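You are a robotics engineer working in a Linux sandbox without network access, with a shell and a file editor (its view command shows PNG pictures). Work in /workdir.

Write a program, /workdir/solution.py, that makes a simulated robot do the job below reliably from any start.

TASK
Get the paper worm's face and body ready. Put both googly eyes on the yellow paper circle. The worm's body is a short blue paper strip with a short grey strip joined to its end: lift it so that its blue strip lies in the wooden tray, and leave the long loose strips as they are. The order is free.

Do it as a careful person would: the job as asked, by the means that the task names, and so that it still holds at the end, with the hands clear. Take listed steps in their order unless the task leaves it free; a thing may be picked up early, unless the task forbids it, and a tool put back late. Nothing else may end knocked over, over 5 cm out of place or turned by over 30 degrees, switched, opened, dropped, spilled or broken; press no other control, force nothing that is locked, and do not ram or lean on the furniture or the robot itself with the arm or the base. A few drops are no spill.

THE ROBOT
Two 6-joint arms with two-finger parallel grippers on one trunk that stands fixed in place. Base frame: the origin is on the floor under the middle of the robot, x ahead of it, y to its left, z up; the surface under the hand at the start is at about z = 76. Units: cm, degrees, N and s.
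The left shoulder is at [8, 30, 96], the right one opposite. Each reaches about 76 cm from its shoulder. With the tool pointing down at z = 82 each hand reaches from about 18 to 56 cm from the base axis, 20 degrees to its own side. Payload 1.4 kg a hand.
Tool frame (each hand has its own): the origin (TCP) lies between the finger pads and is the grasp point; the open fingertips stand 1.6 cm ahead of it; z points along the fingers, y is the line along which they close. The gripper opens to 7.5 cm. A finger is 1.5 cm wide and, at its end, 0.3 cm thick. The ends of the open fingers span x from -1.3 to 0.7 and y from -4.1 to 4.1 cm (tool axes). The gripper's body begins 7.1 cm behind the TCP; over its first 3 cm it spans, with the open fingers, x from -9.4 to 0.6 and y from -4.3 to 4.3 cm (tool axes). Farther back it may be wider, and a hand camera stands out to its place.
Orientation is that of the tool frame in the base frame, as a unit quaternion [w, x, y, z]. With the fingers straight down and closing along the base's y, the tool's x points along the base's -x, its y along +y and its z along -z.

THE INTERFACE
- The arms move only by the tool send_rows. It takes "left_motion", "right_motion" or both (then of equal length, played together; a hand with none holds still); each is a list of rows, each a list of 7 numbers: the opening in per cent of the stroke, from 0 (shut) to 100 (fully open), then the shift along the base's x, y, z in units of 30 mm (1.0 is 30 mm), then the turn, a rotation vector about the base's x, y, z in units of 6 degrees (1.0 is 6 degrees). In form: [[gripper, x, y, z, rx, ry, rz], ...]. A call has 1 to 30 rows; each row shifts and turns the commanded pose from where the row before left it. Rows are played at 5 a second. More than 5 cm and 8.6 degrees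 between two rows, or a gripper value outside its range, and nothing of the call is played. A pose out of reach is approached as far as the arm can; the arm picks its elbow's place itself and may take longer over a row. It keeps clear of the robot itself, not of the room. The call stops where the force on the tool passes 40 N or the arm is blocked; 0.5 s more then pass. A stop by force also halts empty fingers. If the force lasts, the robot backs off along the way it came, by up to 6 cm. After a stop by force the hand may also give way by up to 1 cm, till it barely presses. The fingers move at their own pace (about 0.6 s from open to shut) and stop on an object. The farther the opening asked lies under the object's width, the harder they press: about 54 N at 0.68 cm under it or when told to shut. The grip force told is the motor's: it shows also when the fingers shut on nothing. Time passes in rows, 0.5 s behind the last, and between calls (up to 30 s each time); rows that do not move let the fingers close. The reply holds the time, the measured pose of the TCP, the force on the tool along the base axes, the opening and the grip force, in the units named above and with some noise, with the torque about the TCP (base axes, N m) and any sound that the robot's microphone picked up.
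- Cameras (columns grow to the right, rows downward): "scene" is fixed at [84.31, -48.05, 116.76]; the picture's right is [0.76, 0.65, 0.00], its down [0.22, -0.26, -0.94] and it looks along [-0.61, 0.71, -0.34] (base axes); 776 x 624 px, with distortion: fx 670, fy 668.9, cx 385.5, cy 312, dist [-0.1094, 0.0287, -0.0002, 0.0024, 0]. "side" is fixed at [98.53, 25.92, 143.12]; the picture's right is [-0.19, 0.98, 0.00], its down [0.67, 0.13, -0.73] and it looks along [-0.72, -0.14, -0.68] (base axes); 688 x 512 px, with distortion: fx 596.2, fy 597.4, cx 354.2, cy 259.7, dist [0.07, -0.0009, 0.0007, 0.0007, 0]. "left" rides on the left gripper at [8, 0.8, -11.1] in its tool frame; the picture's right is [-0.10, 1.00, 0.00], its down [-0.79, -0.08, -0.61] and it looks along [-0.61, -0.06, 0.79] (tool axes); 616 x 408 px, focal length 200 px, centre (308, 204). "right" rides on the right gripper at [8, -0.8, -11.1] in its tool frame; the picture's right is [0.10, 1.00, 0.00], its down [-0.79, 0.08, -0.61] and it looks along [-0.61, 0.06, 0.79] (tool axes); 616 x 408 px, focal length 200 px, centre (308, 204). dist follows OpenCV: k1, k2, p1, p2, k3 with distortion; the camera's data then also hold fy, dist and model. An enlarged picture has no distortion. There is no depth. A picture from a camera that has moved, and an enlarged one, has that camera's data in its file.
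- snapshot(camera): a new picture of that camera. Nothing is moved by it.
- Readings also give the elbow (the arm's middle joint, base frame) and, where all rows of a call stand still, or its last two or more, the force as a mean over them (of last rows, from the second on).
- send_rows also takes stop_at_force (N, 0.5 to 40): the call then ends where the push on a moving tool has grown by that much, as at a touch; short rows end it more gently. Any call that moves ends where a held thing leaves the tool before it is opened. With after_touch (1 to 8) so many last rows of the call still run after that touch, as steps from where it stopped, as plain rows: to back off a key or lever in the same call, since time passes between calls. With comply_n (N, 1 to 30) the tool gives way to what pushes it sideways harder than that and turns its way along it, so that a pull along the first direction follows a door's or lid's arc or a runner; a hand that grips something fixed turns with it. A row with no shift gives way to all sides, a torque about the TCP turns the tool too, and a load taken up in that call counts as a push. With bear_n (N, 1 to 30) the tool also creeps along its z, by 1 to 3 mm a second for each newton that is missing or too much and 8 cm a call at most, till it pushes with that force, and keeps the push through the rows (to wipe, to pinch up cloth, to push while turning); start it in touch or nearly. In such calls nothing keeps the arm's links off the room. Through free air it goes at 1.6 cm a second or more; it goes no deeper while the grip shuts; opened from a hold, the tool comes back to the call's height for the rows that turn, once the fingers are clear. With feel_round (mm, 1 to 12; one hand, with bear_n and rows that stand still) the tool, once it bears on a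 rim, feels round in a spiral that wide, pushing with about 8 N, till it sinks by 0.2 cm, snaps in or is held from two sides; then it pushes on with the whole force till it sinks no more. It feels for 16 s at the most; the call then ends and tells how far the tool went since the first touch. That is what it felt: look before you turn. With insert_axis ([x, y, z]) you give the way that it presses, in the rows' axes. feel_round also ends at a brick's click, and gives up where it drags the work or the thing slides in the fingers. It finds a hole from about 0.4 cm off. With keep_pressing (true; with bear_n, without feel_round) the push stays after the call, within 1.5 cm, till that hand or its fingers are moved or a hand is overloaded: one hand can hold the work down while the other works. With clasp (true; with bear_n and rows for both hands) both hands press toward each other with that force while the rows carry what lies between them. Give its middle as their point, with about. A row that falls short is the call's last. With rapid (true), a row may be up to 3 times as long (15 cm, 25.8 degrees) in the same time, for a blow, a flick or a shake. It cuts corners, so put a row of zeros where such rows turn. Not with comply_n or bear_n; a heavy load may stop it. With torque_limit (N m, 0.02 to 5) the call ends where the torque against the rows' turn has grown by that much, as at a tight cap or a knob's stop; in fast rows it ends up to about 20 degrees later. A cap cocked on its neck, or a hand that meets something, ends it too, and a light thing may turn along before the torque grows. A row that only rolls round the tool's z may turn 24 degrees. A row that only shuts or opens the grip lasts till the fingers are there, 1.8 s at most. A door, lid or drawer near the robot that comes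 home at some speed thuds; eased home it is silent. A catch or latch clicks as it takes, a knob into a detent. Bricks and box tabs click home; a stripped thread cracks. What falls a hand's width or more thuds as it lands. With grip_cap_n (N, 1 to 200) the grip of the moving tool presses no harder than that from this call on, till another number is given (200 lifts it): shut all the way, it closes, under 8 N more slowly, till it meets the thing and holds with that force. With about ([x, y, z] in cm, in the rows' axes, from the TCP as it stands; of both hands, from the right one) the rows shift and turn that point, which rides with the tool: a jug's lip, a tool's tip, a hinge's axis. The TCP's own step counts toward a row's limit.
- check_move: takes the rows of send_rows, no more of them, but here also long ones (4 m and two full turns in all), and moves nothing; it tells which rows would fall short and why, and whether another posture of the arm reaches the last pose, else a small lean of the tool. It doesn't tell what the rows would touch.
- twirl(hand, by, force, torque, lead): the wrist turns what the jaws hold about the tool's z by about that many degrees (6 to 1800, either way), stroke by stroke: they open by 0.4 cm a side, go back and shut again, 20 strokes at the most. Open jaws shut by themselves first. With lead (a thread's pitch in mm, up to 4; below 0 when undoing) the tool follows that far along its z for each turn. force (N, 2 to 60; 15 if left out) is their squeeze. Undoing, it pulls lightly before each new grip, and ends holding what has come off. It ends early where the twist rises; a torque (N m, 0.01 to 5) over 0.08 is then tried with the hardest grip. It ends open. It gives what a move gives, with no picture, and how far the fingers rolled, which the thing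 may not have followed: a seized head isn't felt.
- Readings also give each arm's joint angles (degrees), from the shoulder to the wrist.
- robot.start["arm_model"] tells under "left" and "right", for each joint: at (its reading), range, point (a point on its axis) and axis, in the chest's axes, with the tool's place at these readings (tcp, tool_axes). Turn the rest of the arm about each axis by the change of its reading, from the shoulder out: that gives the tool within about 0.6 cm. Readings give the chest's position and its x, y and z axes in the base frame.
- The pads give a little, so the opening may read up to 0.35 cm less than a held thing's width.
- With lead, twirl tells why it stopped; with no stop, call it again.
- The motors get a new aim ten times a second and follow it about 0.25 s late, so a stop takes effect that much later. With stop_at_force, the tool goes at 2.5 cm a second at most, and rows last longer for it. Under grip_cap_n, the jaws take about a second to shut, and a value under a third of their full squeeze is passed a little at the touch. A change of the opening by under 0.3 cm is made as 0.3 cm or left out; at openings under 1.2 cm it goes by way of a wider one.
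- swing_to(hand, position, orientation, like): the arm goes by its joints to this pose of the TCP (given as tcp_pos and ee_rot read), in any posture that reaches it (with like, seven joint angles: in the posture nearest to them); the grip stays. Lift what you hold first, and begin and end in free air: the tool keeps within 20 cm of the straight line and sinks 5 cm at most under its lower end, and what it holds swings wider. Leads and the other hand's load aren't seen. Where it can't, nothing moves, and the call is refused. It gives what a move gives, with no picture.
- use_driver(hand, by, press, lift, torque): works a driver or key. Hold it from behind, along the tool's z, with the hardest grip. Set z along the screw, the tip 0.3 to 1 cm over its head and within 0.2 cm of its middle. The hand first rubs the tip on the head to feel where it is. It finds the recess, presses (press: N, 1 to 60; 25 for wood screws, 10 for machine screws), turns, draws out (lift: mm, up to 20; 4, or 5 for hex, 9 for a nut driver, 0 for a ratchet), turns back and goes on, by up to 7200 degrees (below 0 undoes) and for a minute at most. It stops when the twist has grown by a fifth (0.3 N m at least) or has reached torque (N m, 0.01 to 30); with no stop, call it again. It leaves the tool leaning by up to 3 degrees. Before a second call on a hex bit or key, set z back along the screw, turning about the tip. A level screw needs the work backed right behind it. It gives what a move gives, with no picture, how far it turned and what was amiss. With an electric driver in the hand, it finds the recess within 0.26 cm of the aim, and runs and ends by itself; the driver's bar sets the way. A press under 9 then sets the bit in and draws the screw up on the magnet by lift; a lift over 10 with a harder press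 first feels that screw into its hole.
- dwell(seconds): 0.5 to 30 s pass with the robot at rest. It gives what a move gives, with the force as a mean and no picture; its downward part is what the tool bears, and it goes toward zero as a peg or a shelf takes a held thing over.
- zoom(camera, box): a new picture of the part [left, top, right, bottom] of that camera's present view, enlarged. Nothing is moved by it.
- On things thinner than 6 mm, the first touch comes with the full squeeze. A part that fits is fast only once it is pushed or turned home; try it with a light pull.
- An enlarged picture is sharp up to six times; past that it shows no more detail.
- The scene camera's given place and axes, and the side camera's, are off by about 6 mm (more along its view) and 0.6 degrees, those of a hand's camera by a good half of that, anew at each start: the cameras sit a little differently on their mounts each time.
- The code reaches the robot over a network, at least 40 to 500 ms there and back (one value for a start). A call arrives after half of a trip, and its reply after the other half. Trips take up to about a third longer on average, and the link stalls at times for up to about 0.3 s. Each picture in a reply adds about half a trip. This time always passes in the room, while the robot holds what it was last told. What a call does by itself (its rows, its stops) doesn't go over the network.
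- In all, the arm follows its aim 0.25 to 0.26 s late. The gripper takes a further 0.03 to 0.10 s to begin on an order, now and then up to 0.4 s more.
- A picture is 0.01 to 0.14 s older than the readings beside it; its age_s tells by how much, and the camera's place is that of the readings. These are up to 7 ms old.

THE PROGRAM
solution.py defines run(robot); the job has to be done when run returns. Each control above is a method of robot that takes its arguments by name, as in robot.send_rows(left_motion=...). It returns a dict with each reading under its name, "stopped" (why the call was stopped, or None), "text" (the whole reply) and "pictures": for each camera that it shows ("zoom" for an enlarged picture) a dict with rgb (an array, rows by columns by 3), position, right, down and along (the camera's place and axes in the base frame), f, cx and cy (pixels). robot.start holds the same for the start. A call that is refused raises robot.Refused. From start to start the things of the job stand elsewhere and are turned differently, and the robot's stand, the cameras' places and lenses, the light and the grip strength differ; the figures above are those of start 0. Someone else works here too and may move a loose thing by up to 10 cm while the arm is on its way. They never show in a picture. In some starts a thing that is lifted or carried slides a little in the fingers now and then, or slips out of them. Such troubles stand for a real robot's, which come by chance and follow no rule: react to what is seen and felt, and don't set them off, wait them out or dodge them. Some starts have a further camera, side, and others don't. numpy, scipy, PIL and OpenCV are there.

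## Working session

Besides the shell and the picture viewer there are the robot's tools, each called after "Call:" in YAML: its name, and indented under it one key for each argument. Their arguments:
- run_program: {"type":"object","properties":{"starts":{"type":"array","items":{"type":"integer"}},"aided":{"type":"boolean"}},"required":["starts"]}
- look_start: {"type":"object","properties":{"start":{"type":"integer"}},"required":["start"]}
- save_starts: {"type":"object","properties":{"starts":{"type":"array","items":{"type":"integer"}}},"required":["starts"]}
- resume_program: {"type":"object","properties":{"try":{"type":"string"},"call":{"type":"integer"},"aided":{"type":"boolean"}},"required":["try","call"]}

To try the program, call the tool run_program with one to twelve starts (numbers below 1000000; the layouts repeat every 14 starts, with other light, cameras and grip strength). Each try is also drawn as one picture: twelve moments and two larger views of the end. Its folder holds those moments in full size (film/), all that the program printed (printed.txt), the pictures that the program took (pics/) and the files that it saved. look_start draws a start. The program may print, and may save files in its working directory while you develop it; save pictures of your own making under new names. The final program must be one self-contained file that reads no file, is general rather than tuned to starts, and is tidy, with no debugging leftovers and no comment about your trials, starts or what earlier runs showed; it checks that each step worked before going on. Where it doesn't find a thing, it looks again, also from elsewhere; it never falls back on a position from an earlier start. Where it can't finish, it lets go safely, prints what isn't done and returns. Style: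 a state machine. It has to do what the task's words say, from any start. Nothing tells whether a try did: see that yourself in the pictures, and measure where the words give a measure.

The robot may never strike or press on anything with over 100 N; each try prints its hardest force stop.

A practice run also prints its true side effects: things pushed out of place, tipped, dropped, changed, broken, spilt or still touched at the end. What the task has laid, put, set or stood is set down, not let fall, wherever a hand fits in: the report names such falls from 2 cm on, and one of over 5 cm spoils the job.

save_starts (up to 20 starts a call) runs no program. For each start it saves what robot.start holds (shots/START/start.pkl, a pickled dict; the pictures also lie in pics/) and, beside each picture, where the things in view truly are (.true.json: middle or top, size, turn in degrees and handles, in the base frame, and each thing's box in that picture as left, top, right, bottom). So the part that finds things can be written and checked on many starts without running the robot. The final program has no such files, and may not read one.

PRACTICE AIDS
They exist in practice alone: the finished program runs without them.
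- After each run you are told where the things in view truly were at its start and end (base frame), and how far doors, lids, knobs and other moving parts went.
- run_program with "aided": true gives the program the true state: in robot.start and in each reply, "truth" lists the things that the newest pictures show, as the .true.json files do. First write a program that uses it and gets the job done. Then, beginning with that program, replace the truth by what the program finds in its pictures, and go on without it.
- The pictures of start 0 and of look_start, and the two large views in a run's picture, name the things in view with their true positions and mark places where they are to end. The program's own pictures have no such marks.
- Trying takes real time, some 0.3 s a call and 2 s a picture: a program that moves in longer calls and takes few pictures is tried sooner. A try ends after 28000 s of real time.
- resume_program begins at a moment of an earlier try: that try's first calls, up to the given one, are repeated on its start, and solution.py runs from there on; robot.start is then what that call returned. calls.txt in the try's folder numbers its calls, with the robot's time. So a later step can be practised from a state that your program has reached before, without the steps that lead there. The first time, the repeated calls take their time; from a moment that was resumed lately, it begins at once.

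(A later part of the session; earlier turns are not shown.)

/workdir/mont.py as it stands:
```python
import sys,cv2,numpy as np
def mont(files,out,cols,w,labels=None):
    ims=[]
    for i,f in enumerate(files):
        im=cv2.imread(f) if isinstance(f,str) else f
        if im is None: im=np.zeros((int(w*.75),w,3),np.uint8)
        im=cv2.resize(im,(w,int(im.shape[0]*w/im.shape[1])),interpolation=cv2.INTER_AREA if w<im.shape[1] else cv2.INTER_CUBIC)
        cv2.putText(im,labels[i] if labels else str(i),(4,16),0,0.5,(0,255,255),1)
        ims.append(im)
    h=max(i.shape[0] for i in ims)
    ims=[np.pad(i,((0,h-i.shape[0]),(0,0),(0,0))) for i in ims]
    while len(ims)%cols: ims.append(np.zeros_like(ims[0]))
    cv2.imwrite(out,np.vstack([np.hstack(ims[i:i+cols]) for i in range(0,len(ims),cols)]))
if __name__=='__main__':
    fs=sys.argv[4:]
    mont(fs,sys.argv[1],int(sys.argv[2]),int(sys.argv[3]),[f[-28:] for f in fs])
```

Call:
run_program:
  starts: [28,29,30,31,32,33,34,35,36,37,38,39]
  aided: true

```text
start 28: the program ran to its end; ended at 146 s after 79 calls; force stops 0; side effects: none; picture: runs/019_start28/film.png
truly, at the start (base frame, cm): googly eye middle [34.0, 2.0, 76.2], turned -90.0 degrees; paper circle middle [43.0, -2.0, 76.0], its own corners [[41.1, -0.1, 76.0], [41.1, -3.9, 76.0], [44.9, -3.9, 76.0], [44.9, -0.1, 76.0]], 100% lying open; googly eye middle [34.0, -6.0, 76.2], turned -90.0 degrees; folded paper strip middle [64.4, 11.8, 76.4], its own corners [[53.7, 9.1, 76.0], [68.9, 11.1, 76.2], [72.1, 14.5, 76.3], [53.6, 11.8, 76.1]], 94% lying open; wooden tray top [34.0, 26.2, 76.5], turned 88.0 degrees; wooden tray middle [34.0, 26.2, 77.2], turned 88.0 degrees; glue cap middle [64.0, -22.0, 83.4], turned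 -90.0 degrees; pen cap middle [54.6, 45.5, 76.6], turned -171.0 degrees; glue stick middle [64.0, -22.0, 80.3], turned -90.0 degrees; glue stick knob middle [64.0, -22.0, 76.6], turned to -0.0 degrees (shut 0.0, open 360.0); paper strip middle [68.8, 25.9, 76.1], its own corners [[83.7, 24.7, 76.2], [54.4, 29.6, 76.2], [53.9, 26.9, 76.1], [83.2, 22.1, 76.1]], 100% lying open; paper strip middle [69.1, 26.8, 76.1], its own corners [[84.0, 27.9, 76.3], [54.3, 28.1, 76.1], [54.3, 25.5, 76.1], [84.0, 25.7, 76.2]], 100% lying open; felt pen middle [53.8, 50.9, 76.6], turned -171.0 degrees; paper strip middle [69.1, 29.6, 76.0], its own corners [[84.0, 30.7, 76.1], [54.3, 30.9, 76.1], [54.3, 28.3, 76.1], [84.0, 28.1, 76.1]], 100% lying open; paper strip middle [69.1, 32.3, 76.1], its own corners [[84.0, 33.1, 76.1], [54.3, 33.5, 76.2], [54.3, 31.0, 76.2], [84.0, 30.9, 76.1]], 100% lying open; paper strip middle [68.6, 33.2, 76.1], its own corners [[83.0, 36.2, 76.1], [53.7, 32.5, 76.1], [54.1, 29.9, 76.3], [83.6, 33.6, 76.0]], 100% lying open
truly, at the end (base frame, cm): googly eye middle [41.9, -1.6, 76.2], turned 170.0 degrees; paper circle middle [42.9, -2.4, 76.0], its own corners [[41.0, -0.5, 76.0], [41.0, -4.3, 76.0], [44.8, -4.3, 76.0], [44.8, -0.5, 76.0]], 100% lying open; googly eye middle [43.6, -3.0, 76.2], turned -151.0 degrees; folded paper strip middle [34.5, 24.4, 77.4], its own corners [[28.3, 33.4, 76.5], [35.6, 19.9, 77.3], [39.7, 18.2, 78.4], [30.8, 34.5, 76.6]], 96% lying open; wooden tray top [34.0, 26.2, 76.5], turned 88.0 degrees; wooden tray middle [34.0, 26.2, 77.2], turned 88.0 degrees; folded paper strip middle [43.3, 20.8, 77.9], its own corners [[50.8, 24.0, 76.8], [35.4, 20.0, 77.2], [39.7, 18.4, 78.2], [54.0, 21.6, 76.0]], 93% lying open
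truly, parts that move: glue stick knob turns from 0 (shut) to 360 (open) degrees: -0 at the start, -0 to -0 on the way, -0 at the end; peg's sprung half turns from 0 (shut) to 14 (open) degrees: -0 at the start, -0 to -0 on the way, -0 at the end

start 29: the program ran to its end; ended at 149 s after 83 calls; force stops 0; side effects: none; picture: runs/019_start29/film.png
truly, at the start (base frame, cm): googly eye middle [29.0, 2.0, 76.2], turned -90.0 degrees; paper circle middle [38.0, -2.0, 76.0], its own corners [[36.1, -0.1, 76.0], [36.1, -3.9, 76.0], [39.9, -3.9, 76.0], [39.9, -0.1, 76.0]], 100% lying open; googly eye middle [29.0, -6.0, 76.2], turned -90.0 degrees; folded paper strip middle [59.4, 11.8, 76.4], its own corners [[48.7, 9.1, 76.0], [63.9, 11.1, 76.2], [67.1, 14.5, 76.3], [48.6, 11.8, 76.1]], 94% lying open; wooden tray top [37.1, 18.4, 76.5], turned -3.0 degrees; wooden tray middle [37.1, 18.4, 77.2], turned -3.0 degrees; glue cap middle [59.0, -22.0, 83.4], turned -90.0 degrees; glue stick middle [59.0, -22.0, 80.3], turned -90.0 degrees; glue stick knob middle [59.0, -22.0, 76.6], turned to -0.0 degrees (shut 0.0, open 360.0); paper strip middle [63.7, -4.5, 76.1], its own corners [[73.0, 7.3, 76.1], [52.8, -14.6, 76.1], [54.6, -16.4, 76.1], [74.8, 5.5, 76.1]], 100% lying open; paper slip middle [51.5, -42.0, 76.0], its own corners [[47.4, -37.0, 76.0], [48.2, -47.5, 76.0], [55.6, -47.0, 76.0], [54.8, -36.5, 76.0]], 100% lying open; paper strip middle [68.6, -6.6, 76.1], its own corners [[76.6, 6.1, 76.3], [58.6, -17.6, 76.2], [60.6, -19.2, 76.1], [78.7, 4.4, 76.0]], 100% lying open; jar cap middle [71.3, -8.6, 79.4], turned -90.0 degrees; paper strip middle [69.3, -2.5, 76.1], its own corners [[78.7, 9.1, 76.2], [58.2, -12.4, 76.2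], [60.1, -14.1, 76.1], [80.5, 7.3, 76.0]], 100% lying open; paint jar middle [71.3, -8.6, 77.9], turned -90.0 degrees; jar cap middle [72.1, -11.6, 79.4], turned -90.0 degrees
truly, at the end (base frame, cm): googly eye middle [36.6, -1.0, 76.2], turned -92.0 degrees; paper circle middle [37.3, -2.0, 76.0], its own corners [[35.5, -0.1, 76.0], [35.4, -3.9, 76.0], [39.2, -4.0, 76.0], [39.3, -0.2, 76.0]], 100% lying open; googly eye middle [38.2, -2.8, 76.2], turned -78.0 degrees; folded paper strip middle [38.2, 17.4, 77.1], its own corners [[27.7, 20.7, 76.5], [42.0, 14.5, 76.6], [46.2, 15.5, 78.2], [29.1, 23.1, 76.6]], 96% lying open; wooden tray top [37.1, 18.4, 76.5], turned -3.0 degrees; wooden tray middle [37.1, 18.4, 77.2], turned -3.0 degrees; glue cap middle [59.0, -22.0, 83.4], turned -90.0 degrees; folded paper strip middle [47.6, 19.7, 77.8], its own corners [[51.9, 26.6, 76.9], [41.7, 14.5, 76.5], [46.0, 15.7, 78.1], [56.0, 26.4, 76.6]], 93% lying open
truly, parts that move: glue stick knob turns from 0 (shut) to 360 (open) degrees: -0 at the start, -0 to -0 on the way, -0 at the end; peg's sprung half turns from 0 (shut) to 14 (open) degrees: -0 at the start, -0 to -0 on the way, -0 at the end

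start 30: the program ran to its end; ended at 126 s after 77 calls; force stops 0; side effects: none; picture: runs/019_start30/film.png
truly, at the start (base frame, cm): googly eye middle [29.0, 7.0, 76.2], turned -90.0 degrees; paper circle middle [38.0, 3.0, 76.0], its own corners [[36.1, 4.9, 76.0], [36.1, 1.1, 76.0], [39.9, 1.1, 76.0], [39.9, 4.9, 76.0]], 100% lying open; googly eye middle [29.0, -1.0, 76.2], turned -90.0 degrees; folded paper strip middle [59.4, 16.8, 76.4], its own corners [[48.7, 14.1, 76.0], [63.9, 16.1, 76.2], [67.1, 19.5, 76.3], [48.6, 16.8, 76.1]], 94% lying open; wooden tray top [28.8, 21.6, 76.5], turned 92.0 degrees; wooden tray middle [28.8, 21.6, 77.2], turned 92.0 degrees; glue cap middle [59.0, -17.0, 83.4], turned -90.0 degrees; glue stick middle [59.0, -17.0, 80.3], turned -90.0 degrees; pen cap middle [49.7, 50.5, 76.6], turned -171.0 degrees; paper strip middle [63.8, 30.9, 76.1], its own corners [[78.7, 29.6, 76.2], [49.4, 34.6, 76.2], [49.0, 31.9, 76.1], [78.2, 27.1, 76.1]], 100% lying open; glue stick knob middle [59.0, -17.0, 76.6], turned to -0.0 degrees (shut 0.0, open 360.0); paper strip middle [64.1, 31.8, 76.1], its own corners [[79.0, 32.8, 76.3], [49.3, 33.1, 76.1], [49.3, 30.5, 76.1], [79.0, 30.6, 76.2]], 100% lying open; folded paper strip middle [66.0, 23.8, 76.5], its own corners [[65.7, 32.1, 76.3], [63.8, 15.9, 76.2], [66.8, 19.5, 76.3], [69.1, 34.4, 76.1]], 94% lying open; paper strip middle [64.2, 34.6, 76.0], its own corners [[79.1, 35.7, 76.1], [49.3, 35.9, 76.1], [49.3, 33.3, 76.1], [79.0, 33.1, 76.1]], 100% lying open; paper strip middle [64.2, 37.2, 76.1], its own corners [[79.0, 38.1, 76.1], [49.3, 38.5, 76.2], [49.3, 36.0, 76.2], [79.1, 35.9, 76.1]], 100% lying open; paper strip middle [63.6, 38.2, 76.1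], its own corners [[78.0, 41.2, 76.1], [48.7, 37.5, 76.1], [49.2, 34.9, 76.3], [78.6, 38.6, 76.0]], 100% lying open
truly, at the end (base frame, cm): googly eye middle [37.2, 3.8, 76.2], turned -90.0 degrees; paper circle middle [38.0, 3.1, 76.0], its own corners [[36.1, 5.0, 76.0], [36.1, 1.2, 76.0], [39.9, 1.1, 76.0], [39.9, 4.9, 76.0]], 100% lying open; googly eye middle [38.5, 2.5, 76.2], turned -81.0 degrees; folded paper strip middle [29.0, 20.4, 77.2], its own corners [[22.5, 29.3, 76.5], [30.3, 16.0, 76.7], [34.4, 14.3, 78.1], [24.9, 30.4, 76.6]], 96% lying open; wooden tray top [28.8, 21.6, 76.5], turned 92.0 degrees; wooden tray middle [28.8, 21.6, 77.2], turned 92.0 degrees; folded paper strip middle [37.8, 17.0, 77.9], its own corners [[45.1, 20.3, 77.0], [30.1, 16.0, 76.6], [34.3, 14.5, 78.0], [48.4, 17.9, 76.1]], 92% lying open; glue cap middle [59.0, -17.0, 83.4], turned -90.0 degrees
truly, parts that move: glue stick knob turns from 0 (shut) to 360 (open) degrees: -0 at the start, -0 to -0 on the way, -0 at the end; peg's sprung half turns from 0 (shut) to 14 (open) degrees: -0 at the start, -0 to -0 on the way, -0 at the end

start 31: the program ran to its end; ended at 145 s after 83 calls; force stops 0; side effects: none; picture: runs/019_start31/film.png
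truly, at the start (base frame, cm): googly eye middle [29.0, 7.0, 76.2], turned -90.0 degrees; paper circle middle [38.0, 3.0, 76.0], its own corners [[36.1, 4.9, 76.0], [36.1, 1.1, 76.0], [39.9, 1.1, 76.0], [39.9, 4.9, 76.0]], 100% lying open; googly eye middle [29.0, -1.0, 76.2], turned -90.0 degrees; folded paper strip middle [59.4, 16.8, 76.4], its own corners [[48.7, 14.1, 76.0], [63.9, 16.1, 76.2], [67.1, 19.5, 76.3], [48.6, 16.8, 76.1]], 94% lying open; wooden tray top [30.0, 21.3, 76.5], turned 93.0 degrees; wooden tray middle [30.0, 21.3, 77.2], turned 93.0 degrees; glue cap middle [59.0, -17.0, 83.4], turned -90.0 degrees; glue stick middle [59.0, -17.0, 80.3], turned -90.0 degrees; glue stick knob middle [59.0, -17.0, 76.6], turned to -0.0 degrees (shut 0.0, open 360.0); paper strip middle [63.8, 30.9, 76.1], its own corners [[78.7, 29.6, 76.2], [49.4, 34.6, 76.2], [49.0, 31.9, 76.1], [78.2, 27.1, 76.1]], 100% lying open; pen cap middle [49.7, 50.5, 76.6], turned -171.0 degrees; paper strip middle [63.7, 0.4, 76.1], its own corners [[73.0, 12.2, 76.1], [52.8, -9.6, 76.1], [54.6, -11.4, 76.1], [74.8, 10.5, 76.1]], 100% lying open; paper strip middle [64.1, 31.8, 76.1], its own corners [[79.0, 32.8, 76.3], [49.3, 33.1, 76.1], [49.3, 30.5, 76.1], [79.0, 30.6, 76.2]], 100% lying open; folded paper strip middle [66.0, 23.8, 76.5], its own corners [[65.7, 32.1, 76.3], [63.8, 15.9, 76.2], [66.8, 19.5, 76.3], [69.1, 34.4, 76.1]], 94% lying open; paper strip middle [64.2, 34.6, 76.0], its own corners [[79.1, 35.7, 76.1], [49.3, 35.9, 76.1], [49.3, 33.3, 76.1], [79.0, 33.1, 76.1]], 100% lying open; paper strip middle [64.2, 37.2, 76.1], its own corners [[79.0, 38.1, 76.1], [49.3, 38.5, 76.2], [49.3, 36.0, 76.2], [79.1, 35.9, 76.1]], 100% lying open
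truly, at the end (base frame, cm): googly eye middle [37.3, 3.5, 76.2], turned -91.0 degrees; paper circle middle [38.0, 3.0, 76.0], its own corners [[36.1, 4.9, 76.0], [36.0, 1.1, 76.0], [39.8, 1.0, 76.0], [39.9, 4.8, 76.0]], 100% lying open; googly eye middle [39.0, 1.9, 76.2], turned -81.0 degrees; folded paper strip middle [30.5, 19.7, 77.3], its own corners [[23.1, 27.9, 76.5], [32.1, 15.4, 77.1], [36.4, 14.2, 78.3], [25.5, 29.3, 76.6]], 97% lying open; wooden tray top [30.0, 21.3, 76.5], turned 93.0 degrees; wooden tray middle [30.0, 21.3, 77.2], turned 93.0 degrees; folded paper strip middle [39.6, 17.2, 77.9], its own corners [[46.6, 21.3, 76.9], [31.9, 15.5, 77.0], [36.3, 14.4, 78.2], [50.1, 19.3, 76.1]], 94% lying open; glue cap middle [59.0, -17.0, 83.4], turned -90.0 degrees
truly, parts that move: glue stick knob turns from 0 (shut) to 360 (open) degrees: -0 at the start, -0 to -0 on the way, -0 at the end; peg's sprung half turns from 0 (shut) to 14 (open) degrees: -0 at the start, -0 to -0 on the way, -0 at the end

start 32: the program ran to its end; ended at 133 s after 82 calls; force stops 0; side effects: none; picture: runs/019_start32/film.png
truly, at the start (base frame, cm): googly eye middle [39.0, 7.0, 76.2], turned -90.0 degrees; paper circle middle [48.0, 3.0, 76.0], its own corners [[46.1, 4.9, 76.0], [46.1, 1.1, 76.0], [49.9, 1.1, 76.0], [49.9, 4.9, 76.0]], 100% lying open; googly eye middle [39.0, -1.0, 76.2], turned -90.0 degrees; folded paper strip middle [69.4, 16.8, 76.4], its own corners [[58.7, 14.1, 76.0], [73.9, 16.1, 76.2], [77.1, 19.4, 76.3], [58.6, 16.8, 76.1]], 94% lying open; wooden tray top [47.0, 19.4, 76.5], turned -165.0 degrees; wooden tray middle [47.0, 19.4, 77.2], turned -165.0 degrees; pen cap middle [59.7, 50.5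, 76.6], turned -171.0 degrees; glue cap middle [69.0, -17.0, 83.4], turned -90.0 degrees; felt pen middle [58.8, 55.9, 76.6], turned -171.0 degrees; glue stick middle [69.0, -17.0, 80.3], turned -90.0 degrees; paper strip middle [73.8, 30.9, 76.1], its own corners [[88.7, 29.6, 76.2], [59.4, 34.6, 76.2], [59.0, 31.9, 76.1], [88.2, 27.1, 76.1]], 100% lying open; paper strip middle [74.1, 31.8, 76.1], its own corners [[89.0, 32.8, 76.3], [59.3, 33.1, 76.1], [59.3, 30.5, 76.1], [89.0, 30.6, 76.2]], 100% lying open; paper strip middle [74.2, 34.6, 76.0], its own corners [[89.1, 35.7, 76.1], [59.3, 35.9, 76.1], [59.3, 33.3, 76.1], [89.0, 33.1, 76.1]], 100% lying open; paper strip middle [74.2, 37.2, 76.1], its own corners [[89.0, 38.1, 76.1], [59.3, 38.5, 76.2], [59.3, 36.0, 76.2], [89.1, 35.9, 76.1]], 100% lying open; paper strip middle [73.6, 38.2, 76.1], its own corners [[88.0, 41.2, 76.1], [58.7, 37.5, 76.1], [59.2, 34.9, 76.3], [88.6, 38.6, 76.0]], 100% lying open; glue stick knob middle [69.0, -17.0, 76.6], turned to -0.0 degrees (shut 0.0, open 360.0)
truly, at the end (base frame, cm): googly eye middle [46.7, 3.1, 76.2], turned -58.0 degrees; paper circle middle [47.5, 2.2, 76.0], its own corners [[45.6, 4.2, 76.0], [45.6, 0.4, 76.0], [49.4, 0.3, 76.0], [49.4, 4.1, 76.0]], 100% lying open; googly eye middle [48.6, 1.8, 76.2], turned -89.0 degrees; folded paper strip middle [48.4, 19.3, 77.1], its own corners [[37.4, 18.6, 76.5], [52.9, 17.9, 76.7], [56.4, 20.4, 78.3], [37.8, 21.3, 76.6]], 95% lying open; wooden tray top [47.0, 19.4, 76.5], turned -165.0 degrees
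truly, parts that move: glue stick knob turns from 0 (shut) to 360 (open) degrees: -0 at the start, -0 to -0 on the way, -0 at the end; peg's sprung half turns from 0 (shut) to 14 (open) degrees: -0 at the start, -0 to -0 on the way, -0 at the end

start 33: the program ran to its end; ended at 119 s after 76 calls; force stops 0; side effects: none; picture: runs/019_start33/film.png
truly, at the start (base frame, cm): googly eye middle [29.0, 12.0, 76.2], turned -90.0 degrees; paper circle middle [38.0, 8.0, 76.0], its own corners [[36.1, 9.9, 76.0], [36.1, 6.1, 76.0], [39.9, 6.1, 76.0], [39.9, 9.9, 76.0]], 100% lying open; googly eye middle [29.0, 4.0, 76.2], turned -90.0 degrees; folded paper strip middle [59.4, 21.8, 76.4], its own corners [[48.7, 19.1, 76.0], [63.9, 21.1, 76.2], [67.1, 24.5, 76.3], [48.6, 21.8, 76.1]], 94% lying open; wooden tray top [36.1, 25.2, 76.5], turned 170.0 degrees; wooden tray middle [36.1, 25.2, 77.2], turned 170.0 degrees; glue cap middle [59.0, -12.0, 83.4], turned -90.0 degrees; pen cap middle [49.7, 55.5, 76.6], turned -171.0 degrees; glue stick middle [59.0, -12.0, 80.3], turned -90.0 degrees; glue stick knob middle [59.0, -12.0, 76.6], turned to -0.0 degrees (shut 0.0, open 360.0); paper strip middle [63.8, 35.9, 76.1], its own corners [[78.7, 34.6, 76.2], [49.4, 39.6, 76.2], [49.0, 36.9, 76.1], [78.2, 32.1, 76.1]], 100% lying open; paper strip middle [64.1, 36.8, 76.1], its own corners [[79.0, 37.8, 76.3], [49.3, 38.1, 76.1], [49.3, 35.5, 76.1], [79.0, 35.6, 76.2]], 100% lying open; paper strip middle [64.2, 39.6, 76.0], its own corners [[79.1, 40.7, 76.1], [49.3, 40.9, 76.1], [49.3, 38.3, 76.1], [79.0, 38.1, 76.1]], 100% lying open; paper strip middle [64.2, 42.2, 76.1], its own corners [[79.0, 43.1, 76.1], [49.3, 43.5, 76.2],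 [49.3, 41.0, 76.2], [79.1, 40.9, 76.1]], 100% lying open; paper strip middle [63.6, 43.2, 76.1], its own corners [[78.0, 46.2, 76.1], [48.7, 42.5, 76.1], [49.2, 39.9, 76.3], [78.6, 43.6, 76.0]], 100% lying open; folded paper strip middle [66.0, 28.8, 76.5], its own corners [[65.7, 37.1, 76.3], [63.8, 20.9, 76.2], [66.8, 24.5, 76.3], [69.1, 39.4, 76.1]], 94% lying open
truly, at the end (base frame, cm): googly eye middle [37.1, 8.8, 76.2], turned -80.0 degrees; paper circle middle [38.0, 8.0, 76.0], its own corners [[36.1, 10.0, 76.0], [36.1, 6.1, 76.0], [39.9, 6.1, 76.0], [39.9, 9.9, 76.0]], 100% lying open; googly eye middle [38.9, 7.2, 76.2], turned -76.0 degrees; folded paper strip middle [37.5, 24.7, 77.2], its own corners [[28.3, 30.6, 76.5], [40.4, 20.9, 76.8], [44.7, 20.8, 78.3], [30.2, 32.6, 76.6]], 97% lying open; wooden tray top [36.1, 25.2, 76.5], turned 170.0 degrees; wooden tray middle [36.1, 25.2, 77.2], turned 170.0 degrees; folded paper strip middle [47.1, 24.5, 77.8], its own corners [[53.0, 30.1, 76.9], [40.1, 20.9, 76.7], [44.6, 21.0, 78.2], [56.8, 28.9, 76.1]], 93% lying open
truly, parts that move: glue stick knob turns from 0 (shut) to 360 (open) degrees: -0 at the start, -0 to -0 on the way, -0 at the end; peg's sprung half turns from 0 (shut) to 14 (open) degrees: -0 at the start, -0 to -0 on the way, -0 at the end

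start 34: the program ran to its end; ended at 161 s after 86 calls; force stops 0; side effects: none; picture: runs/019_start34/film.png
truly, at the start (base frame, cm): googly eye middle [39.0, 2.0, 76.2], turned -90.0 degrees; paper circle middle [48.0, -2.0, 76.0], its own corners [[46.1, -0.1, 76.0], [46.1, -3.9, 76.0], [49.9, -3.9, 76.0], [49.9, -0.1, 76.0]], 100% lying open; googly eye middle [39.0, -6.0, 76.2], turned -90.0 degrees; folded paper strip middle [69.4, 11.8, 76.4], its own corners [[58.7, 9.1, 76.0], [73.9, 11.1, 76.2], [77.1, 14.4, 76.3], [58.6, 11.8, 76.1]], 94% lying open; wooden tray top [47.3, 23.2, 76.5], turned -178.0 degrees; wooden tray middle [47.3, 23.2, 77.2], turned -178.0 degrees
truly, at the end (base frame, cm): googly eye middle [47.3, -2.0, 76.2], turned -88.0 degrees; paper circle middle [47.5, -2.4, 76.0], its own corners [[45.7, -0.4, 76.0], [45.5, -4.2, 76.0], [49.3, -4.4, 76.0], [49.5, -0.6, 76.0]], 100% lying open; googly eye middle [48.2, -4.1, 76.2], turned -172.0 degrees; folded paper strip middle [48.2, 22.5, 77.1], its own corners [[38.2, 27.2, 76.5], [51.4, 19.3, 76.6], [55.8, 19.6, 78.0], [39.9, 29.4, 76.6]], 96% lying open; wooden tray top [47.3, 23.2, 76.5], turned -178.0 degrees; wooden tray middle [47.3, 23.2, 77.2], turned -178.0 degrees
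truly, parts that move: peg's sprung half turns from 0 (shut) to 14 (open) degrees: -0 at the start, -0 to -0 on the way, -0 at the end; glue stick knob turns from 0 (shut) to 360 (open) degrees: -0 at the start, -0 to -0 on the way, -0 at the end

start 35: the program ran to its end; ended at 135 s after 79 calls; force stops 0; side effects: none; picture: runs/019_start35/film.png
truly, at the start (base frame, cm): googly eye middle [39.0, -3.0, 76.2], turned -90.0 degrees; paper circle middle [48.0, -7.0, 76.0], its own corners [[46.1, -5.1, 76.0], [46.1, -8.9, 76.0], [49.9, -8.9, 76.0], [49.9, -5.1, 76.0]], 100% lying open; googly eye middle [39.0, -11.0, 76.2], turned -90.0 degrees; folded paper strip middle [69.4, 6.8, 76.4], its own corners [[58.7, 4.1, 76.0], [73.9, 6.1, 76.2], [77.1, 9.4, 76.3], [58.6, 6.8, 76.1]], 94% lying open; wooden tray top [46.0, 14.5, 76.5], turned 67.0 degrees; wooden tray middle [46.0, 14.5, 77.2], turned 67.0 degrees; pen cap middle [59.7, 40.5, 76.6], turned -171.0 degrees; paper strip middle [73.8, 20.9, 76.1], its own corners [[88.7, 19.6, 76.2], [59.4, 24.6, 76.2], [58.9, 21.9, 76.1], [88.2, 17.1, 76.1]], 100% lying open; paper strip middle [74.1, 21.8, 76.1], its own corners [[89.0, 22.8, 76.3], [59.3, 23.1, 76.1], [59.3, 20.5, 76.1], [89.0, 20.6, 76.2]], 100% lying open; paper strip middle [74.2, 24.6, 76.0], its own corners [[89.1, 25.7, 76.1], [59.3, 25.9, 76.1], [59.3, 23.3, 76.1], [89.0, 23.1, 76.1]], 100% lying open; folded paper strip middle [76.0, 13.8, 76.5], its own corners [[75.7, 22.1, 76.3], [73.8, 5.9, 76.2], [76.8, 9.5, 76.3], [79.1, 24.4, 76.1]], 94% lying open; felt pen middle [58.8, 45.9, 76.6], turned -171.0 degrees; paper strip middle [74.2, 27.2, 76.1], its own corners [[89.0, 28.1, 76.1], [59.3, 28.5, 76.2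], [59.3, 26.0, 76.2], [89.1, 25.9, 76.1]], 100% lying open; paper strip middle [73.6, 28.2, 76.1], its own corners [[88.0, 31.2, 76.1], [58.7, 27.5, 76.1], [59.2, 24.9, 76.3], [88.6, 28.6, 76.0]], 100% lying open; paper strip middle [73.6, 30.0, 76.1], its own corners [[87.4, 34.8, 76.1], [59.0, 27.7, 76.1], [59.7, 25.2, 76.0], [88.1, 32.2, 76.1]], 100% lying open
truly, at the end (base frame, cm): googly eye middle [46.7, -7.8, 76.2], turned -102.0 degrees; paper circle middle [47.8, -7.2, 76.0], its own corners [[46.0, -5.2, 76.0], [45.8, -9.0, 76.0], [49.5, -9.3, 76.0], [49.8, -5.5, 76.0]], 100% lying open; googly eye middle [49.0, -6.5, 76.2], turned -86.0 degrees; folded paper strip middle [47.0, 15.6, 77.1], its own corners [[39.8, 7.3, 76.5], [51.2, 17.8, 76.7], [51.9, 22.1, 78.3], [38.1, 9.5, 76.6]], 96% lying open; wooden tray top [46.0, 14.5, 76.5], turned 67.0 degrees; folded paper strip middle [48.6, 25.0, 77.8], its own corners [[43.9, 31.6, 76.9], [51.2, 17.6, 76.6], [51.7, 22.0, 78.2], [45.7, 35.2, 76.1]], 93% lying open
truly, parts that move: peg's sprung half turns from 0 (shut) to 14 (open) degrees: -0 at the start, -0 to -0 on the way, -0 at the end; glue stick knob turns from 0 (shut) to 360 (open) degrees: -0 at the start, -0 to -0 on the way, -0 at the end

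start 36: the program ran to its end; ended at 165 s after 99 calls; force stops 0; side effects: none; picture: runs/019_start36/film.png
truly, at the start (base frame, cm): googly eye middle [34.0, 12.0, 76.2], turned -90.0 degrees; paper circle middle [43.0, 8.0, 76.0], its own corners [[41.1, 9.9, 76.0], [41.1, 6.1, 76.0], [44.9, 6.1, 76.0], [44.9, 9.9, 76.0]], 100% lying open; googly eye middle [34.0, 4.0, 76.2], turned -90.0 degrees; folded paper strip middle [64.4, 21.8, 76.4], its own corners [[53.7, 19.1, 76.0], [68.9, 21.1, 76.2], [72.1, 24.5, 76.3], [53.6, 21.8, 76.1]], 94% lying open; wooden tray top [42.2, 37.1, 76.5], turned 9.0 degrees; wooden tray middle [42.2, 37.1, 77.2], turned 9.0 degrees; glue cap middle [64.0, -12.0, 83.4], turned -90.0 degrees; glue stick middle [64.0, -12.0, 80.3], turned -90.0 degrees; glue stick knob middle [64.0, -12.0, 76.6], turned to -0.0 degrees (shut 0.0, open 360.0); pen cap middle [54.7, 55.5, 76.6], turned -171.0 degrees
truly, at the end (base frame, cm): googly eye middle [42.0, 8.7, 76.2], turned -92.0 degrees; paper circle middle [43.0, 8.0, 76.0], its own corners [[41.1, 9.9, 76.0], [41.1, 6.1, 76.0], [44.9, 6.1, 76.0], [44.9, 9.9, 76.0]], 100% lying open; googly eye middle [43.7, 7.5, 76.2], turned -80.0 degrees; folded paper strip middle [43.2, 36.3, 77.3], its own corners [[32.8, 40.1, 76.5], [46.9, 33.4, 76.6], [50.9, 34.0, 78.7], [34.2, 42.4, 76.8]], 95% lying open; wooden tray top [42.2, 37.1, 76.5], turned 9.0 degrees; wooden tray middle [42.2, 37.1, 77.2], turned 9.0 degrees; folded paper strip middle [53.1, 37.3, 78.4], its own corners [[59.2, 41.3, 77.0], [46.7, 33.3, 76.5], [50.8, 34.3, 78.6], [62.8, 39.6, 78.1]], 73% lying open
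truly, parts that move: glue stick knob turns from 0 (shut) to 360 (open) degrees: -0 at the start, -0 to -0 on the way, -0 at the end; peg's sprung half turns from 0 (shut) to 14 (open) degrees: -0 at the start, -0 to -0 on the way, -0 at the end

start 37: the program ran to its end; ended at 121 s after 76 calls; force stops 0; side effects: none; picture: runs/019_start37/film.png
truly, at the start (base frame, cm): googly eye middle [24.0, 17.0, 76.2], turned -90.0 degrees; paper circle middle [33.0, 13.0, 76.0], its own corners [[31.1, 14.9, 76.0], [31.1, 11.1, 76.0], [34.9, 11.1, 76.0], [34.9, 14.9, 76.0]], 100% lying open; googly eye middle [24.0, 9.0, 76.2], turned -90.0 degrees; folded paper strip middle [54.4, 26.8, 76.4], its own corners [[43.7, 24.1, 76.0], [58.9, 26.1, 76.2], [62.1, 29.5, 76.3], [43.6, 26.8, 76.1]], 94% lying open; wooden tray top [32.9, 28.4, 76.5], turned -84.0 degrees; wooden tray middle [32.9, 28.4, 77.2], turned -84.0 degrees; glue cap middle [54.0, -7.0, 83.4], turned -90.0 degrees; glue stick middle [54.0, -7.0, 80.3], turned -90.0 degrees; glue stick knob middle [54.0, -7.0, 76.6], turned to -0.0 degrees (shut 0.0, open 360.0); paper strip middle [58.8, 40.9, 76.1], its own corners [[73.7, 39.6, 76.2], [44.4, 44.6, 76.2], [44.0, 41.9, 76.1], [73.2, 37.1, 76.1]], 100% lying open; paper strip middle [59.1, 41.8, 76.1], its own corners [[74.0, 42.8, 76.3], [44.3, 43.1, 76.1], [44.3, 40.5, 76.1], [74.0, 40.6, 76.2]], 100% lying open; folded paper strip middle [61.0, 33.8, 76.5], its own corners [[60.7, 42.1, 76.3], [58.8, 25.9, 76.2], [61.8, 29.5, 76.3], [64.1, 44.4, 76.1]], 94% lying open; paper strip middle [59.2, 44.6, 76.0], its own corners [[74.1, 45.7, 76.1], [44.3, 45.9, 76.1], [44.3, 43.3, 76.1], [74.0, 43.1, 76.1]], 100% lying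 open; pen cap middle [44.7, 60.5, 76.6], turned -171.0 degrees; paper strip middle [59.2, 47.2, 76.1], its own corners [[74.0, 48.1, 76.1], [44.3, 48.5, 76.2], [44.3, 46.0, 76.2], [74.1, 45.9, 76.1]], 100% lying open; paper strip middle [58.6, 48.2, 76.1], its own corners [[73.0, 51.2, 76.1], [43.7, 47.5, 76.1], [44.2, 44.9, 76.3], [73.6, 48.6, 76.0]], 100% lying open
truly, at the end (base frame, cm): googly eye middle [31.8, 13.3, 76.2], turned -40.0 degrees; paper circle middle [32.6, 12.7, 76.0], its own corners [[30.7, 14.6, 76.0], [30.6, 10.8, 76.0], [34.4, 10.7, 76.0], [34.5, 14.5, 76.0]], 100% lying open; googly eye middle [33.3, 12.3, 76.2], turned -41.0 degrees; folded paper strip middle [33.9, 26.4, 77.4], its own corners [[26.4, 34.4, 76.5], [35.6, 22.1, 77.3], [39.9, 20.9, 78.4], [28.7, 35.9, 76.6]], 96% lying open; wooden tray top [32.9, 28.4, 76.5], turned -84.0 degrees; wooden tray middle [32.9, 28.4, 77.2], turned -84.0 degrees; folded paper strip middle [43.1, 24.1, 77.9], its own corners [[50.0, 28.3, 76.8], [35.4, 22.2, 77.2], [39.8, 21.2, 78.3], [53.6, 26.3, 76.1]], 93% lying open; paper slip middle [46.5, -27.0, 76.0], its own corners [[42.4, -22.0, 76.0], [43.2, -32.5, 76.0], [50.6, -32.0, 76.0], [49.8, -21.5, 76.0]], 100% lying open; wooden disc middle [48.0, -38.0, 76.3], turned -90.0 degrees
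truly, parts that move: glue stick knob turns from 0 (shut) to 360 (open) degrees: -0 at the start, -0 to -0 on the way, -0 at the end

start 38: the program ran to its end; ended at 138 s after 77 calls; force stops 0; side effects: none; picture: runs/019_start38/film.png
truly, at the start (base frame, cm): googly eye middle [29.0, 7.0, 76.2], turned -90.0 degrees; paper circle middle [38.0, 3.0, 76.0], its own corners [[36.1, 4.9, 76.0], [36.1, 1.1, 76.0], [39.9, 1.1, 76.0], [39.9, 4.9, 76.0]], 100% lying open; googly eye middle [29.0, -1.0, 76.2], turned -90.0 degrees; folded paper strip middle [59.4, 16.8, 76.4], its own corners [[48.7, 14.1, 76.0], [63.9, 16.1, 76.2], [67.1, 19.5, 76.3], [48.6, 16.8, 76.1]], 94% lying open; wooden tray top [38.4, 31.1, 76.5], turned -85.0 degrees; wooden tray middle [38.4, 31.1, 77.2], turned -85.0 degrees; glue cap middle [59.0, -17.0, 83.4], turned -90.0 degrees; glue stick middle [59.0, -17.0, 80.3], turned -90.0 degrees; glue stick knob middle [59.0, -17.0, 76.6], turned to -0.0 degrees (shut 0.0, open 360.0); pen cap middle [49.7, 50.5, 76.6], turned -171.0 degrees; paper strip middle [63.8, 30.9, 76.1], its own corners [[78.7, 29.6, 76.2], [49.4, 34.6, 76.2], [49.0, 31.9, 76.1], [78.2, 27.1, 76.1]], 100% lying open; paper strip middle [64.1, 31.8, 76.1], its own corners [[79.0, 32.8, 76.3], [49.3, 33.1, 76.1], [49.3, 30.5, 76.1], [79.0, 30.6, 76.2]], 100% lying open; paper strip middle [63.7, 0.4, 76.1], its own corners [[73.0, 12.2, 76.1], [52.8, -9.6, 76.1], [54.6, -11.4, 76.1], [74.8, 10.5, 76.1]], 100% lying open; folded paper strip middle [66.0, 23.8, 76.5], its own corners [[65.7, 32.1, 76.3], [63.8, 15.9, 76.2], [66.8, 19.5, 76.3], [69.1, 34.4, 76.1]], 94% lying open; paper strip middle [64.2, 34.6, 76.0], its own corners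 [[79.1, 35.7, 76.1], [49.3, 35.9, 76.1], [49.3, 33.3, 76.1], [79.0, 33.1, 76.1]], 100% lying open; paper strip middle [64.2, 37.2, 76.1], its own corners [[79.0, 38.1, 76.1], [49.3, 38.5, 76.2], [49.3, 36.0, 76.2], [79.1, 35.9, 76.1]], 100% lying open
truly, at the end (base frame, cm): googly eye middle [36.8, 3.5, 76.2], turned -81.0 degrees; paper circle middle [37.5, 2.7, 76.0], its own corners [[35.6, 4.6, 76.0], [35.6, 0.8, 76.0], [39.4, 0.8, 76.0], [39.4, 4.6, 76.0]], 100% lying open; googly eye middle [38.0, 2.4, 76.2], turned -83.0 degrees; folded paper strip middle [38.3, 32.2, 77.1], its own corners [[36.4, 21.4, 76.5], [40.8, 36.3, 76.6], [39.1, 40.3, 78.3], [33.9, 22.4, 76.6]], 96% lying open; wooden tray top [38.4, 31.1, 76.5], turned -85.0 degrees; folded paper strip middle [34.7, 41.0, 77.8], its own corners [[27.2, 44.1, 76.8], [40.9, 36.1, 76.5], [38.9, 40.1, 78.1], [26.8, 48.2, 76.2]], 92% lying open; wooden tray middle [38.4, 31.1, 77.2], turned -85.0 degrees
truly, parts that move: glue stick knob turns from 0 (shut) to 360 (open) degrees: -0 at the start, -0 to -0 on the way, -0 at the end; peg's sprung half turns from 0 (shut) to 14 (open) degrees: -0 at the start, -0 to -0 on the way, -0 at the end

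start 39: the program ran to its end; ended at 139 s after 83 calls; force stops 0; side effects: none; picture: runs/019_start39/film.png
truly, at the start (base frame, cm): googly eye middle [39.0, 7.0, 76.2], turned -90.0 degrees; paper circle middle [48.0, 3.0, 76.0], its own corners [[46.1, 4.9, 76.0], [46.1, 1.1, 76.0], [49.9, 1.1, 76.0], [49.9, 4.9, 76.0]], 100% lying open; googly eye middle [39.0, -1.0, 76.2], turned -90.0 degrees; folded paper strip middle [69.4, 16.8, 76.4], its own corners [[58.7, 14.1, 76.0], [73.9, 16.1, 76.2], [77.1, 19.5, 76.3], [58.6, 16.8, 76.1]], 94% lying open; wooden tray top [47.0, 20.9, 76.5], turned 101.0 degrees; wooden tray middle [47.0, 20.9, 77.2], turned 101.0 degrees; glue cap middle [69.0, -17.0, 83.4], turned -90.0 degrees; glue stick middle [69.0, -17.0, 80.3], turned -90.0 degrees; glue stick knob middle [69.0, -17.0, 76.6], turned to -0.0 degrees (shut 0.0, open 360.0); pen cap middle [59.6, 50.5, 76.6], turned -171.0 degrees; paper slip middle [61.5, -37.0, 76.0], its own corners [[57.4, -32.0, 76.0], [58.2, -42.5, 76.0], [65.6, -42.0, 76.0], [64.8, -31.5, 76.0]], 100% lying open
truly, at the end (base frame, cm): googly eye middle [46.9, 3.4, 76.2], turned -81.0 degrees; paper circle middle [47.7, 2.6, 76.0], its own corners [[45.8, 4.5, 76.0], [45.8, 0.7, 76.0], [49.6, 0.7, 76.0], [49.6, 4.5, 76.0]], 100% lying open; googly eye middle [48.6, 1.9, 76.2], turned -88.0 degrees; folded paper strip middle [47.4, 22.6, 77.2], its own corners [[45.5, 11.7, 76.5], [49.8, 26.6, 77.0], [48.1, 30.6, 78.4], [43.0, 12.7, 76.6]], 96% lying open; wooden tray top [47.0, 20.9, 76.5], turned 101.0 degrees; folded paper strip middle [43.7, 31.4, 77.9], its own corners [[36.2, 34.4, 76.9], [49.9, 26.4, 76.9], [48.0, 30.4, 78.2], [35.8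, 38.5, 76.1]], 93% lying open
truly, parts that move: glue stick knob turns from 0 (shut) to 360 (open) degrees: -0 at the start, -0 to -0 on the way, -0 at the end
```

```bash
cd /workdir && for d in runs/019_*; do echo "== $d"; grep -E 'Setback|Not done|SEARCH|SLIDE|cpu|Error' $d/dev.txt | cut -c1-140; grep -E 'look .*strip' $d/dev.txt | tail -1|cut -c20-; grep -E 'look .*eyes' $d/dev.txt | tail -1|cut -c20-;done; ls runs/019_start28; cat runs/019_start28/printed.txt | head
```

```text
== runs/019_start28
cpu 6 done {'eyes', 'body'} {'body': 3, 'slides': 0, 'eyes': 3}
ght ['tray'] strip [[7.0, 5.9, 76.5], [-6.2, -1.8, 77.3], [-7.8, -6.0, 78.4], [8.2, 3.5, 76.6]] z77.4 0.96
ght ['circle', 'tray'] eyes [[-1.0, 0.8, 0.2], [0.7, -0.6, 0.2]] C err [0.21 0.42]
== runs/019_start29
 75 131.0 SEARCH eyes
cpu 6 done {'eyes', 'body'} {'body': 3, 'slides': 0, 'eyes': 4, ('eyes', 'missed'): 1}
ft ['circle', 'tray'] strip [[-9.5, 1.8, 76.5], [5.1, -3.6, 76.6], [9.2, -2.4, 78.2], [-8.2, 4.3, 76.6]] z77.1 0.96
ft ['circle', 'tray'] eyes [[-0.7, 1.0, 0.2], [0.9, -0.8, 0.2]] C err [-0.   -0.64]
== runs/019_start30
cpu 5 done {'body', 'eyes'} {'body': 3, 'slides': 0, 'eyes': 3}
ft ['circle', 'tray'] strip [[7.9, 6.0, 76.5], [-5.6, -1.3, 76.7], [-7.5, -5.3, 78.1], [8.9, 3.6, 76.6]] z77.2 0.96
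ft ['circle'] eyes [[-0.8, 0.7, 0.2], [0.5, -0.6, 0.2]] C err [ 0.25 -0.14]
== runs/019_start31
cpu 5 done {'body', 'eyes'} {'body': 3, 'slides': 0, 'eyes': 3}
ft ['circle', 'tray'] strip [[7.0, 6.5, 76.5], [-6.0, -1.8, 77.1], [-7.4, -6.0, 78.3], [8.2, 4.1, 76.6]] z77.3 0.97
ft ['circle'] eyes [[-0.7, 0.5, 0.2], [1.0, -1.1, 0.2]] C err [ 0.33 -0.05]
== runs/019_start32
cpu 6 done {'eyes', 'body'} {'body': 3, 'slides': 0, 'eyes': 3}
ft ['tray'] strip [[9.5, -1.7, 76.5], [-5.3, 3.0, 76.7], [-9.3, 1.5, 78.3], [8.4, -4.2, 76.6]] z77.1 0.95
ft ['circle'] eyes [[-0.8, 0.9, 0.2], [1.1, -0.4, 0.2]] C err [0.47 0.21]
== runs/019_start33
cpu 5 done {'body', 'eyes'} {'body': 3, 'slides': 0, 'eyes': 3}
ft ['tray'] strip [[8.6, -4.0, 76.5], [-5.0, 3.5, 76.8], [-9.2, 2.8, 78.3], [7.1, -6.3, 76.6]] z77.2 0.97
ft ['circle'] eyes [[-0.9, 0.8, 0.2], [0.9, -0.8, 0.2]] C err [ 0.29 -0.19]
== runs/019_start34
cpu 7 done {'eyes', 'body'} {'body': 3, 'slides': 0, 'eyes': 3}
ght ['tray'] strip [[9.0, -4.3, 76.5], [-4.0, 4.0, 76.6], [-8.4, 3.9, 78.0], [7.2, -6.5, 76.6]] z77.1 0.96
ght ['circle', 'tray'] eyes [[-0.2, 0.4, 0.2], [0.7, -1.7, 0.2]] C err [ 0.4  -0.26]
== runs/019_start35
cpu 7 done {'body', 'eyes'} {'body': 3, 'slides': 0, 'eyes': 3}
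ght ['tray'] strip [[-9.1, 2.9, 76.5], [5.1, -3.5, 76.7], [9.3, -2.5, 78.3], [-7.7, 5.3, 76.6]] z77.1 0.96
ght ['circle', 'tray'] eyes [[-1.1, -0.6, 0.2], [1.2, 0.7, 0.2]] C err [-0.07 -0.68]
== runs/019_start36
 43  67.4 SLIDE_BODY
cpu 6 done {'eyes', 'body'} {'body': 4, 'slides': 1, 'eyes': 3}
ft ['circle', 'tray'] strip [[-8.8, 4.4, 76.5], [4.1, -4.4, 76.6], [8.1, -4.4, 78.7], [-7.1, 6.5, 76.8]] z77.3 0.95
ft ['circle'] eyes [[-1.0, 0.7, 0.2], [0.7, -0.5, 0.2]] C err [ 0.05 -0.05]
== runs/019_start37
cpu 5 done {'eyes', 'body'} {'body': 3, 'slides': 0, 'eyes': 3}
ft ['circle', 'tray'] strip [[-6.6, -5.8, 76.5], [6.5, 2.0, 77.3], [8.2, 6.2, 78.4], [-7.9, -3.4, 76.6]] z77.4 0.96
ft ['circle'] eyes [[-0.8, 0.6, 0.2], [0.7, -0.4, 0.2]] C err [0.06 0.43]
== runs/019_start38
cpu 5 done {'body', 'eyes'} {'body': 3, 'slides': 0, 'eyes': 3}
ft ['circle', 'tray'] strip [[9.5, -2.8, 76.5], [-5.0, 2.8, 76.6], [-9.1, 1.5, 78.3], [8.3, -5.2, 76.6]] z77.1 0.96
ft ['circle'] eyes [[-0.7, 0.8, 0.2], [0.5, -0.3, 0.2]] C err [0.5  0.18]
== runs/019_start39
cpu 5 done {'eyes', 'body'} {'body': 3, 'slides': 0, 'eyes': 3}
ft ['circle', 'tray'] strip [[-8.7, 3.2, 76.5], [5.1, -3.8, 77.0], [9.3, -2.9, 78.4], [-7.3, 5.5, 76.6]] z77.2 0.96
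ft ['circle'] eyes [[-0.8, 0.8, 0.2], [0.9, -0.7, 0.2]] C err [-0.06  0.17]
calls.txt
dev.txt
film
film.png
log.pkl
pics
printed.txt
solution.py
```

View /workdir/runs/019_start36/film.png

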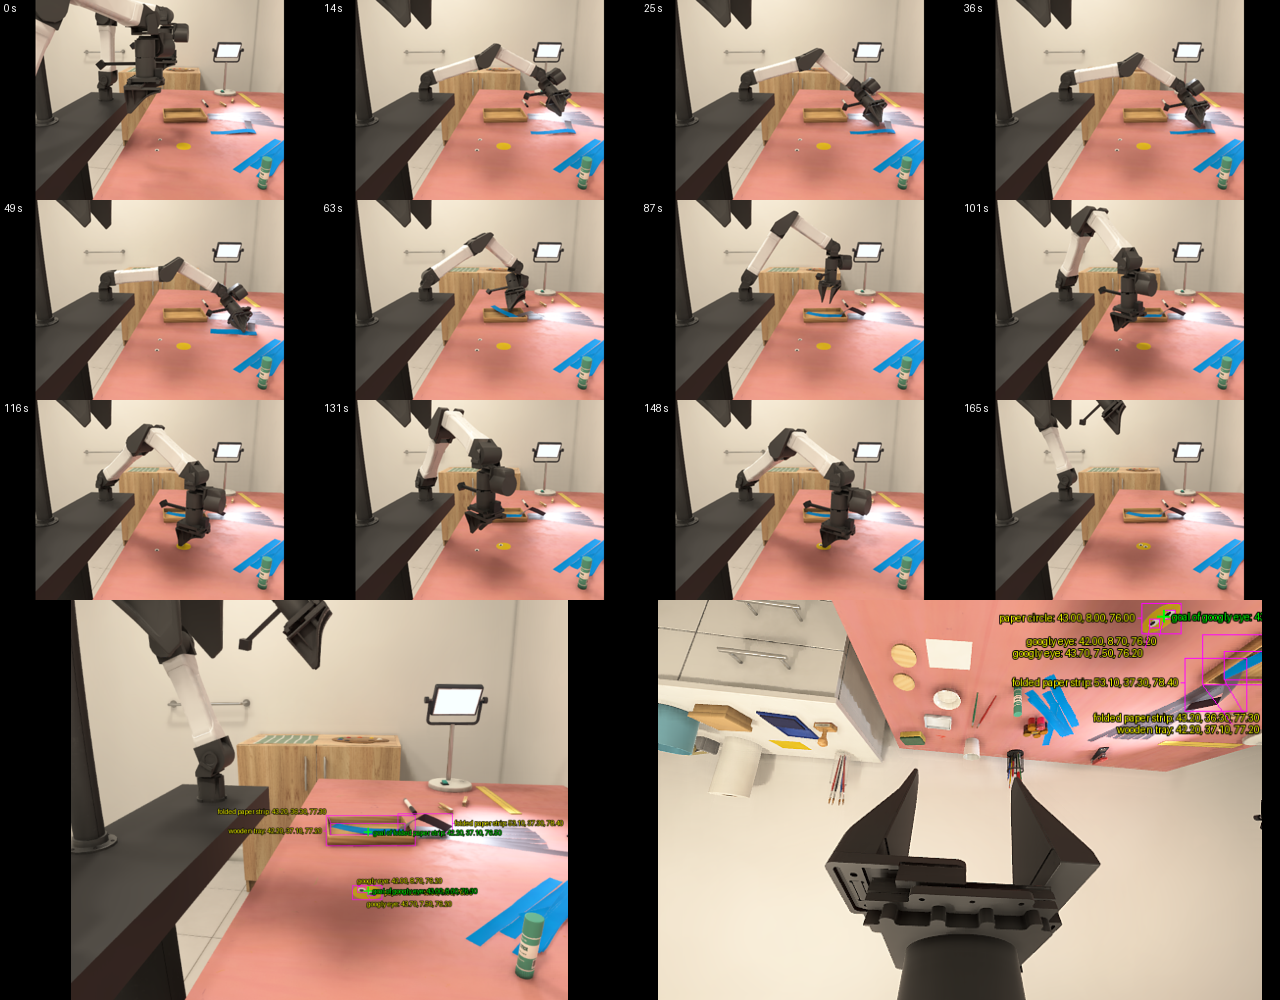

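```bash
cd /workdir && ls runs/019_start36/film runs/019_start36/pics | tail -50 | tr '\n' ' '
```

```text
000_scene.json 000_scene.png 000_side.json 000_side.png 004_left.json 004_left.png 007_left.json 007_left.png 011_left.json 011_left.png 018_left.json 018_left.png 027_left.json 027_left.png 035_left.json 035_left.png 043_side.json 043_side.png 046_left.json 046_left.png 053_left.json 053_left.png 067_left.json 067_left.png 070_left.json 070_left.png 071_side.json 071_side.png 075_left.json 075_left.png 078_left.json 078_left.png 083_left.json 083_left.png 093_left.json 093_left.png 094_side.json 094_side.png 098_left.json 098_left.png 101_left.json 101_left.png 106_left.json 106_left.png 117_left.json 117_left.png 119_left.json 119_left.png 121_zoom.json 121_zoom.png 
```

```bash
cd /workdir && python mont.py v/a.png 2 700 runs/019_start36/pics/121_zoom.png runs/019_start36/pics/000_side.png runs/019_start36/pics/119_left.png runs/019_start36/pics/053_left.png
```

```text
(no output)
```

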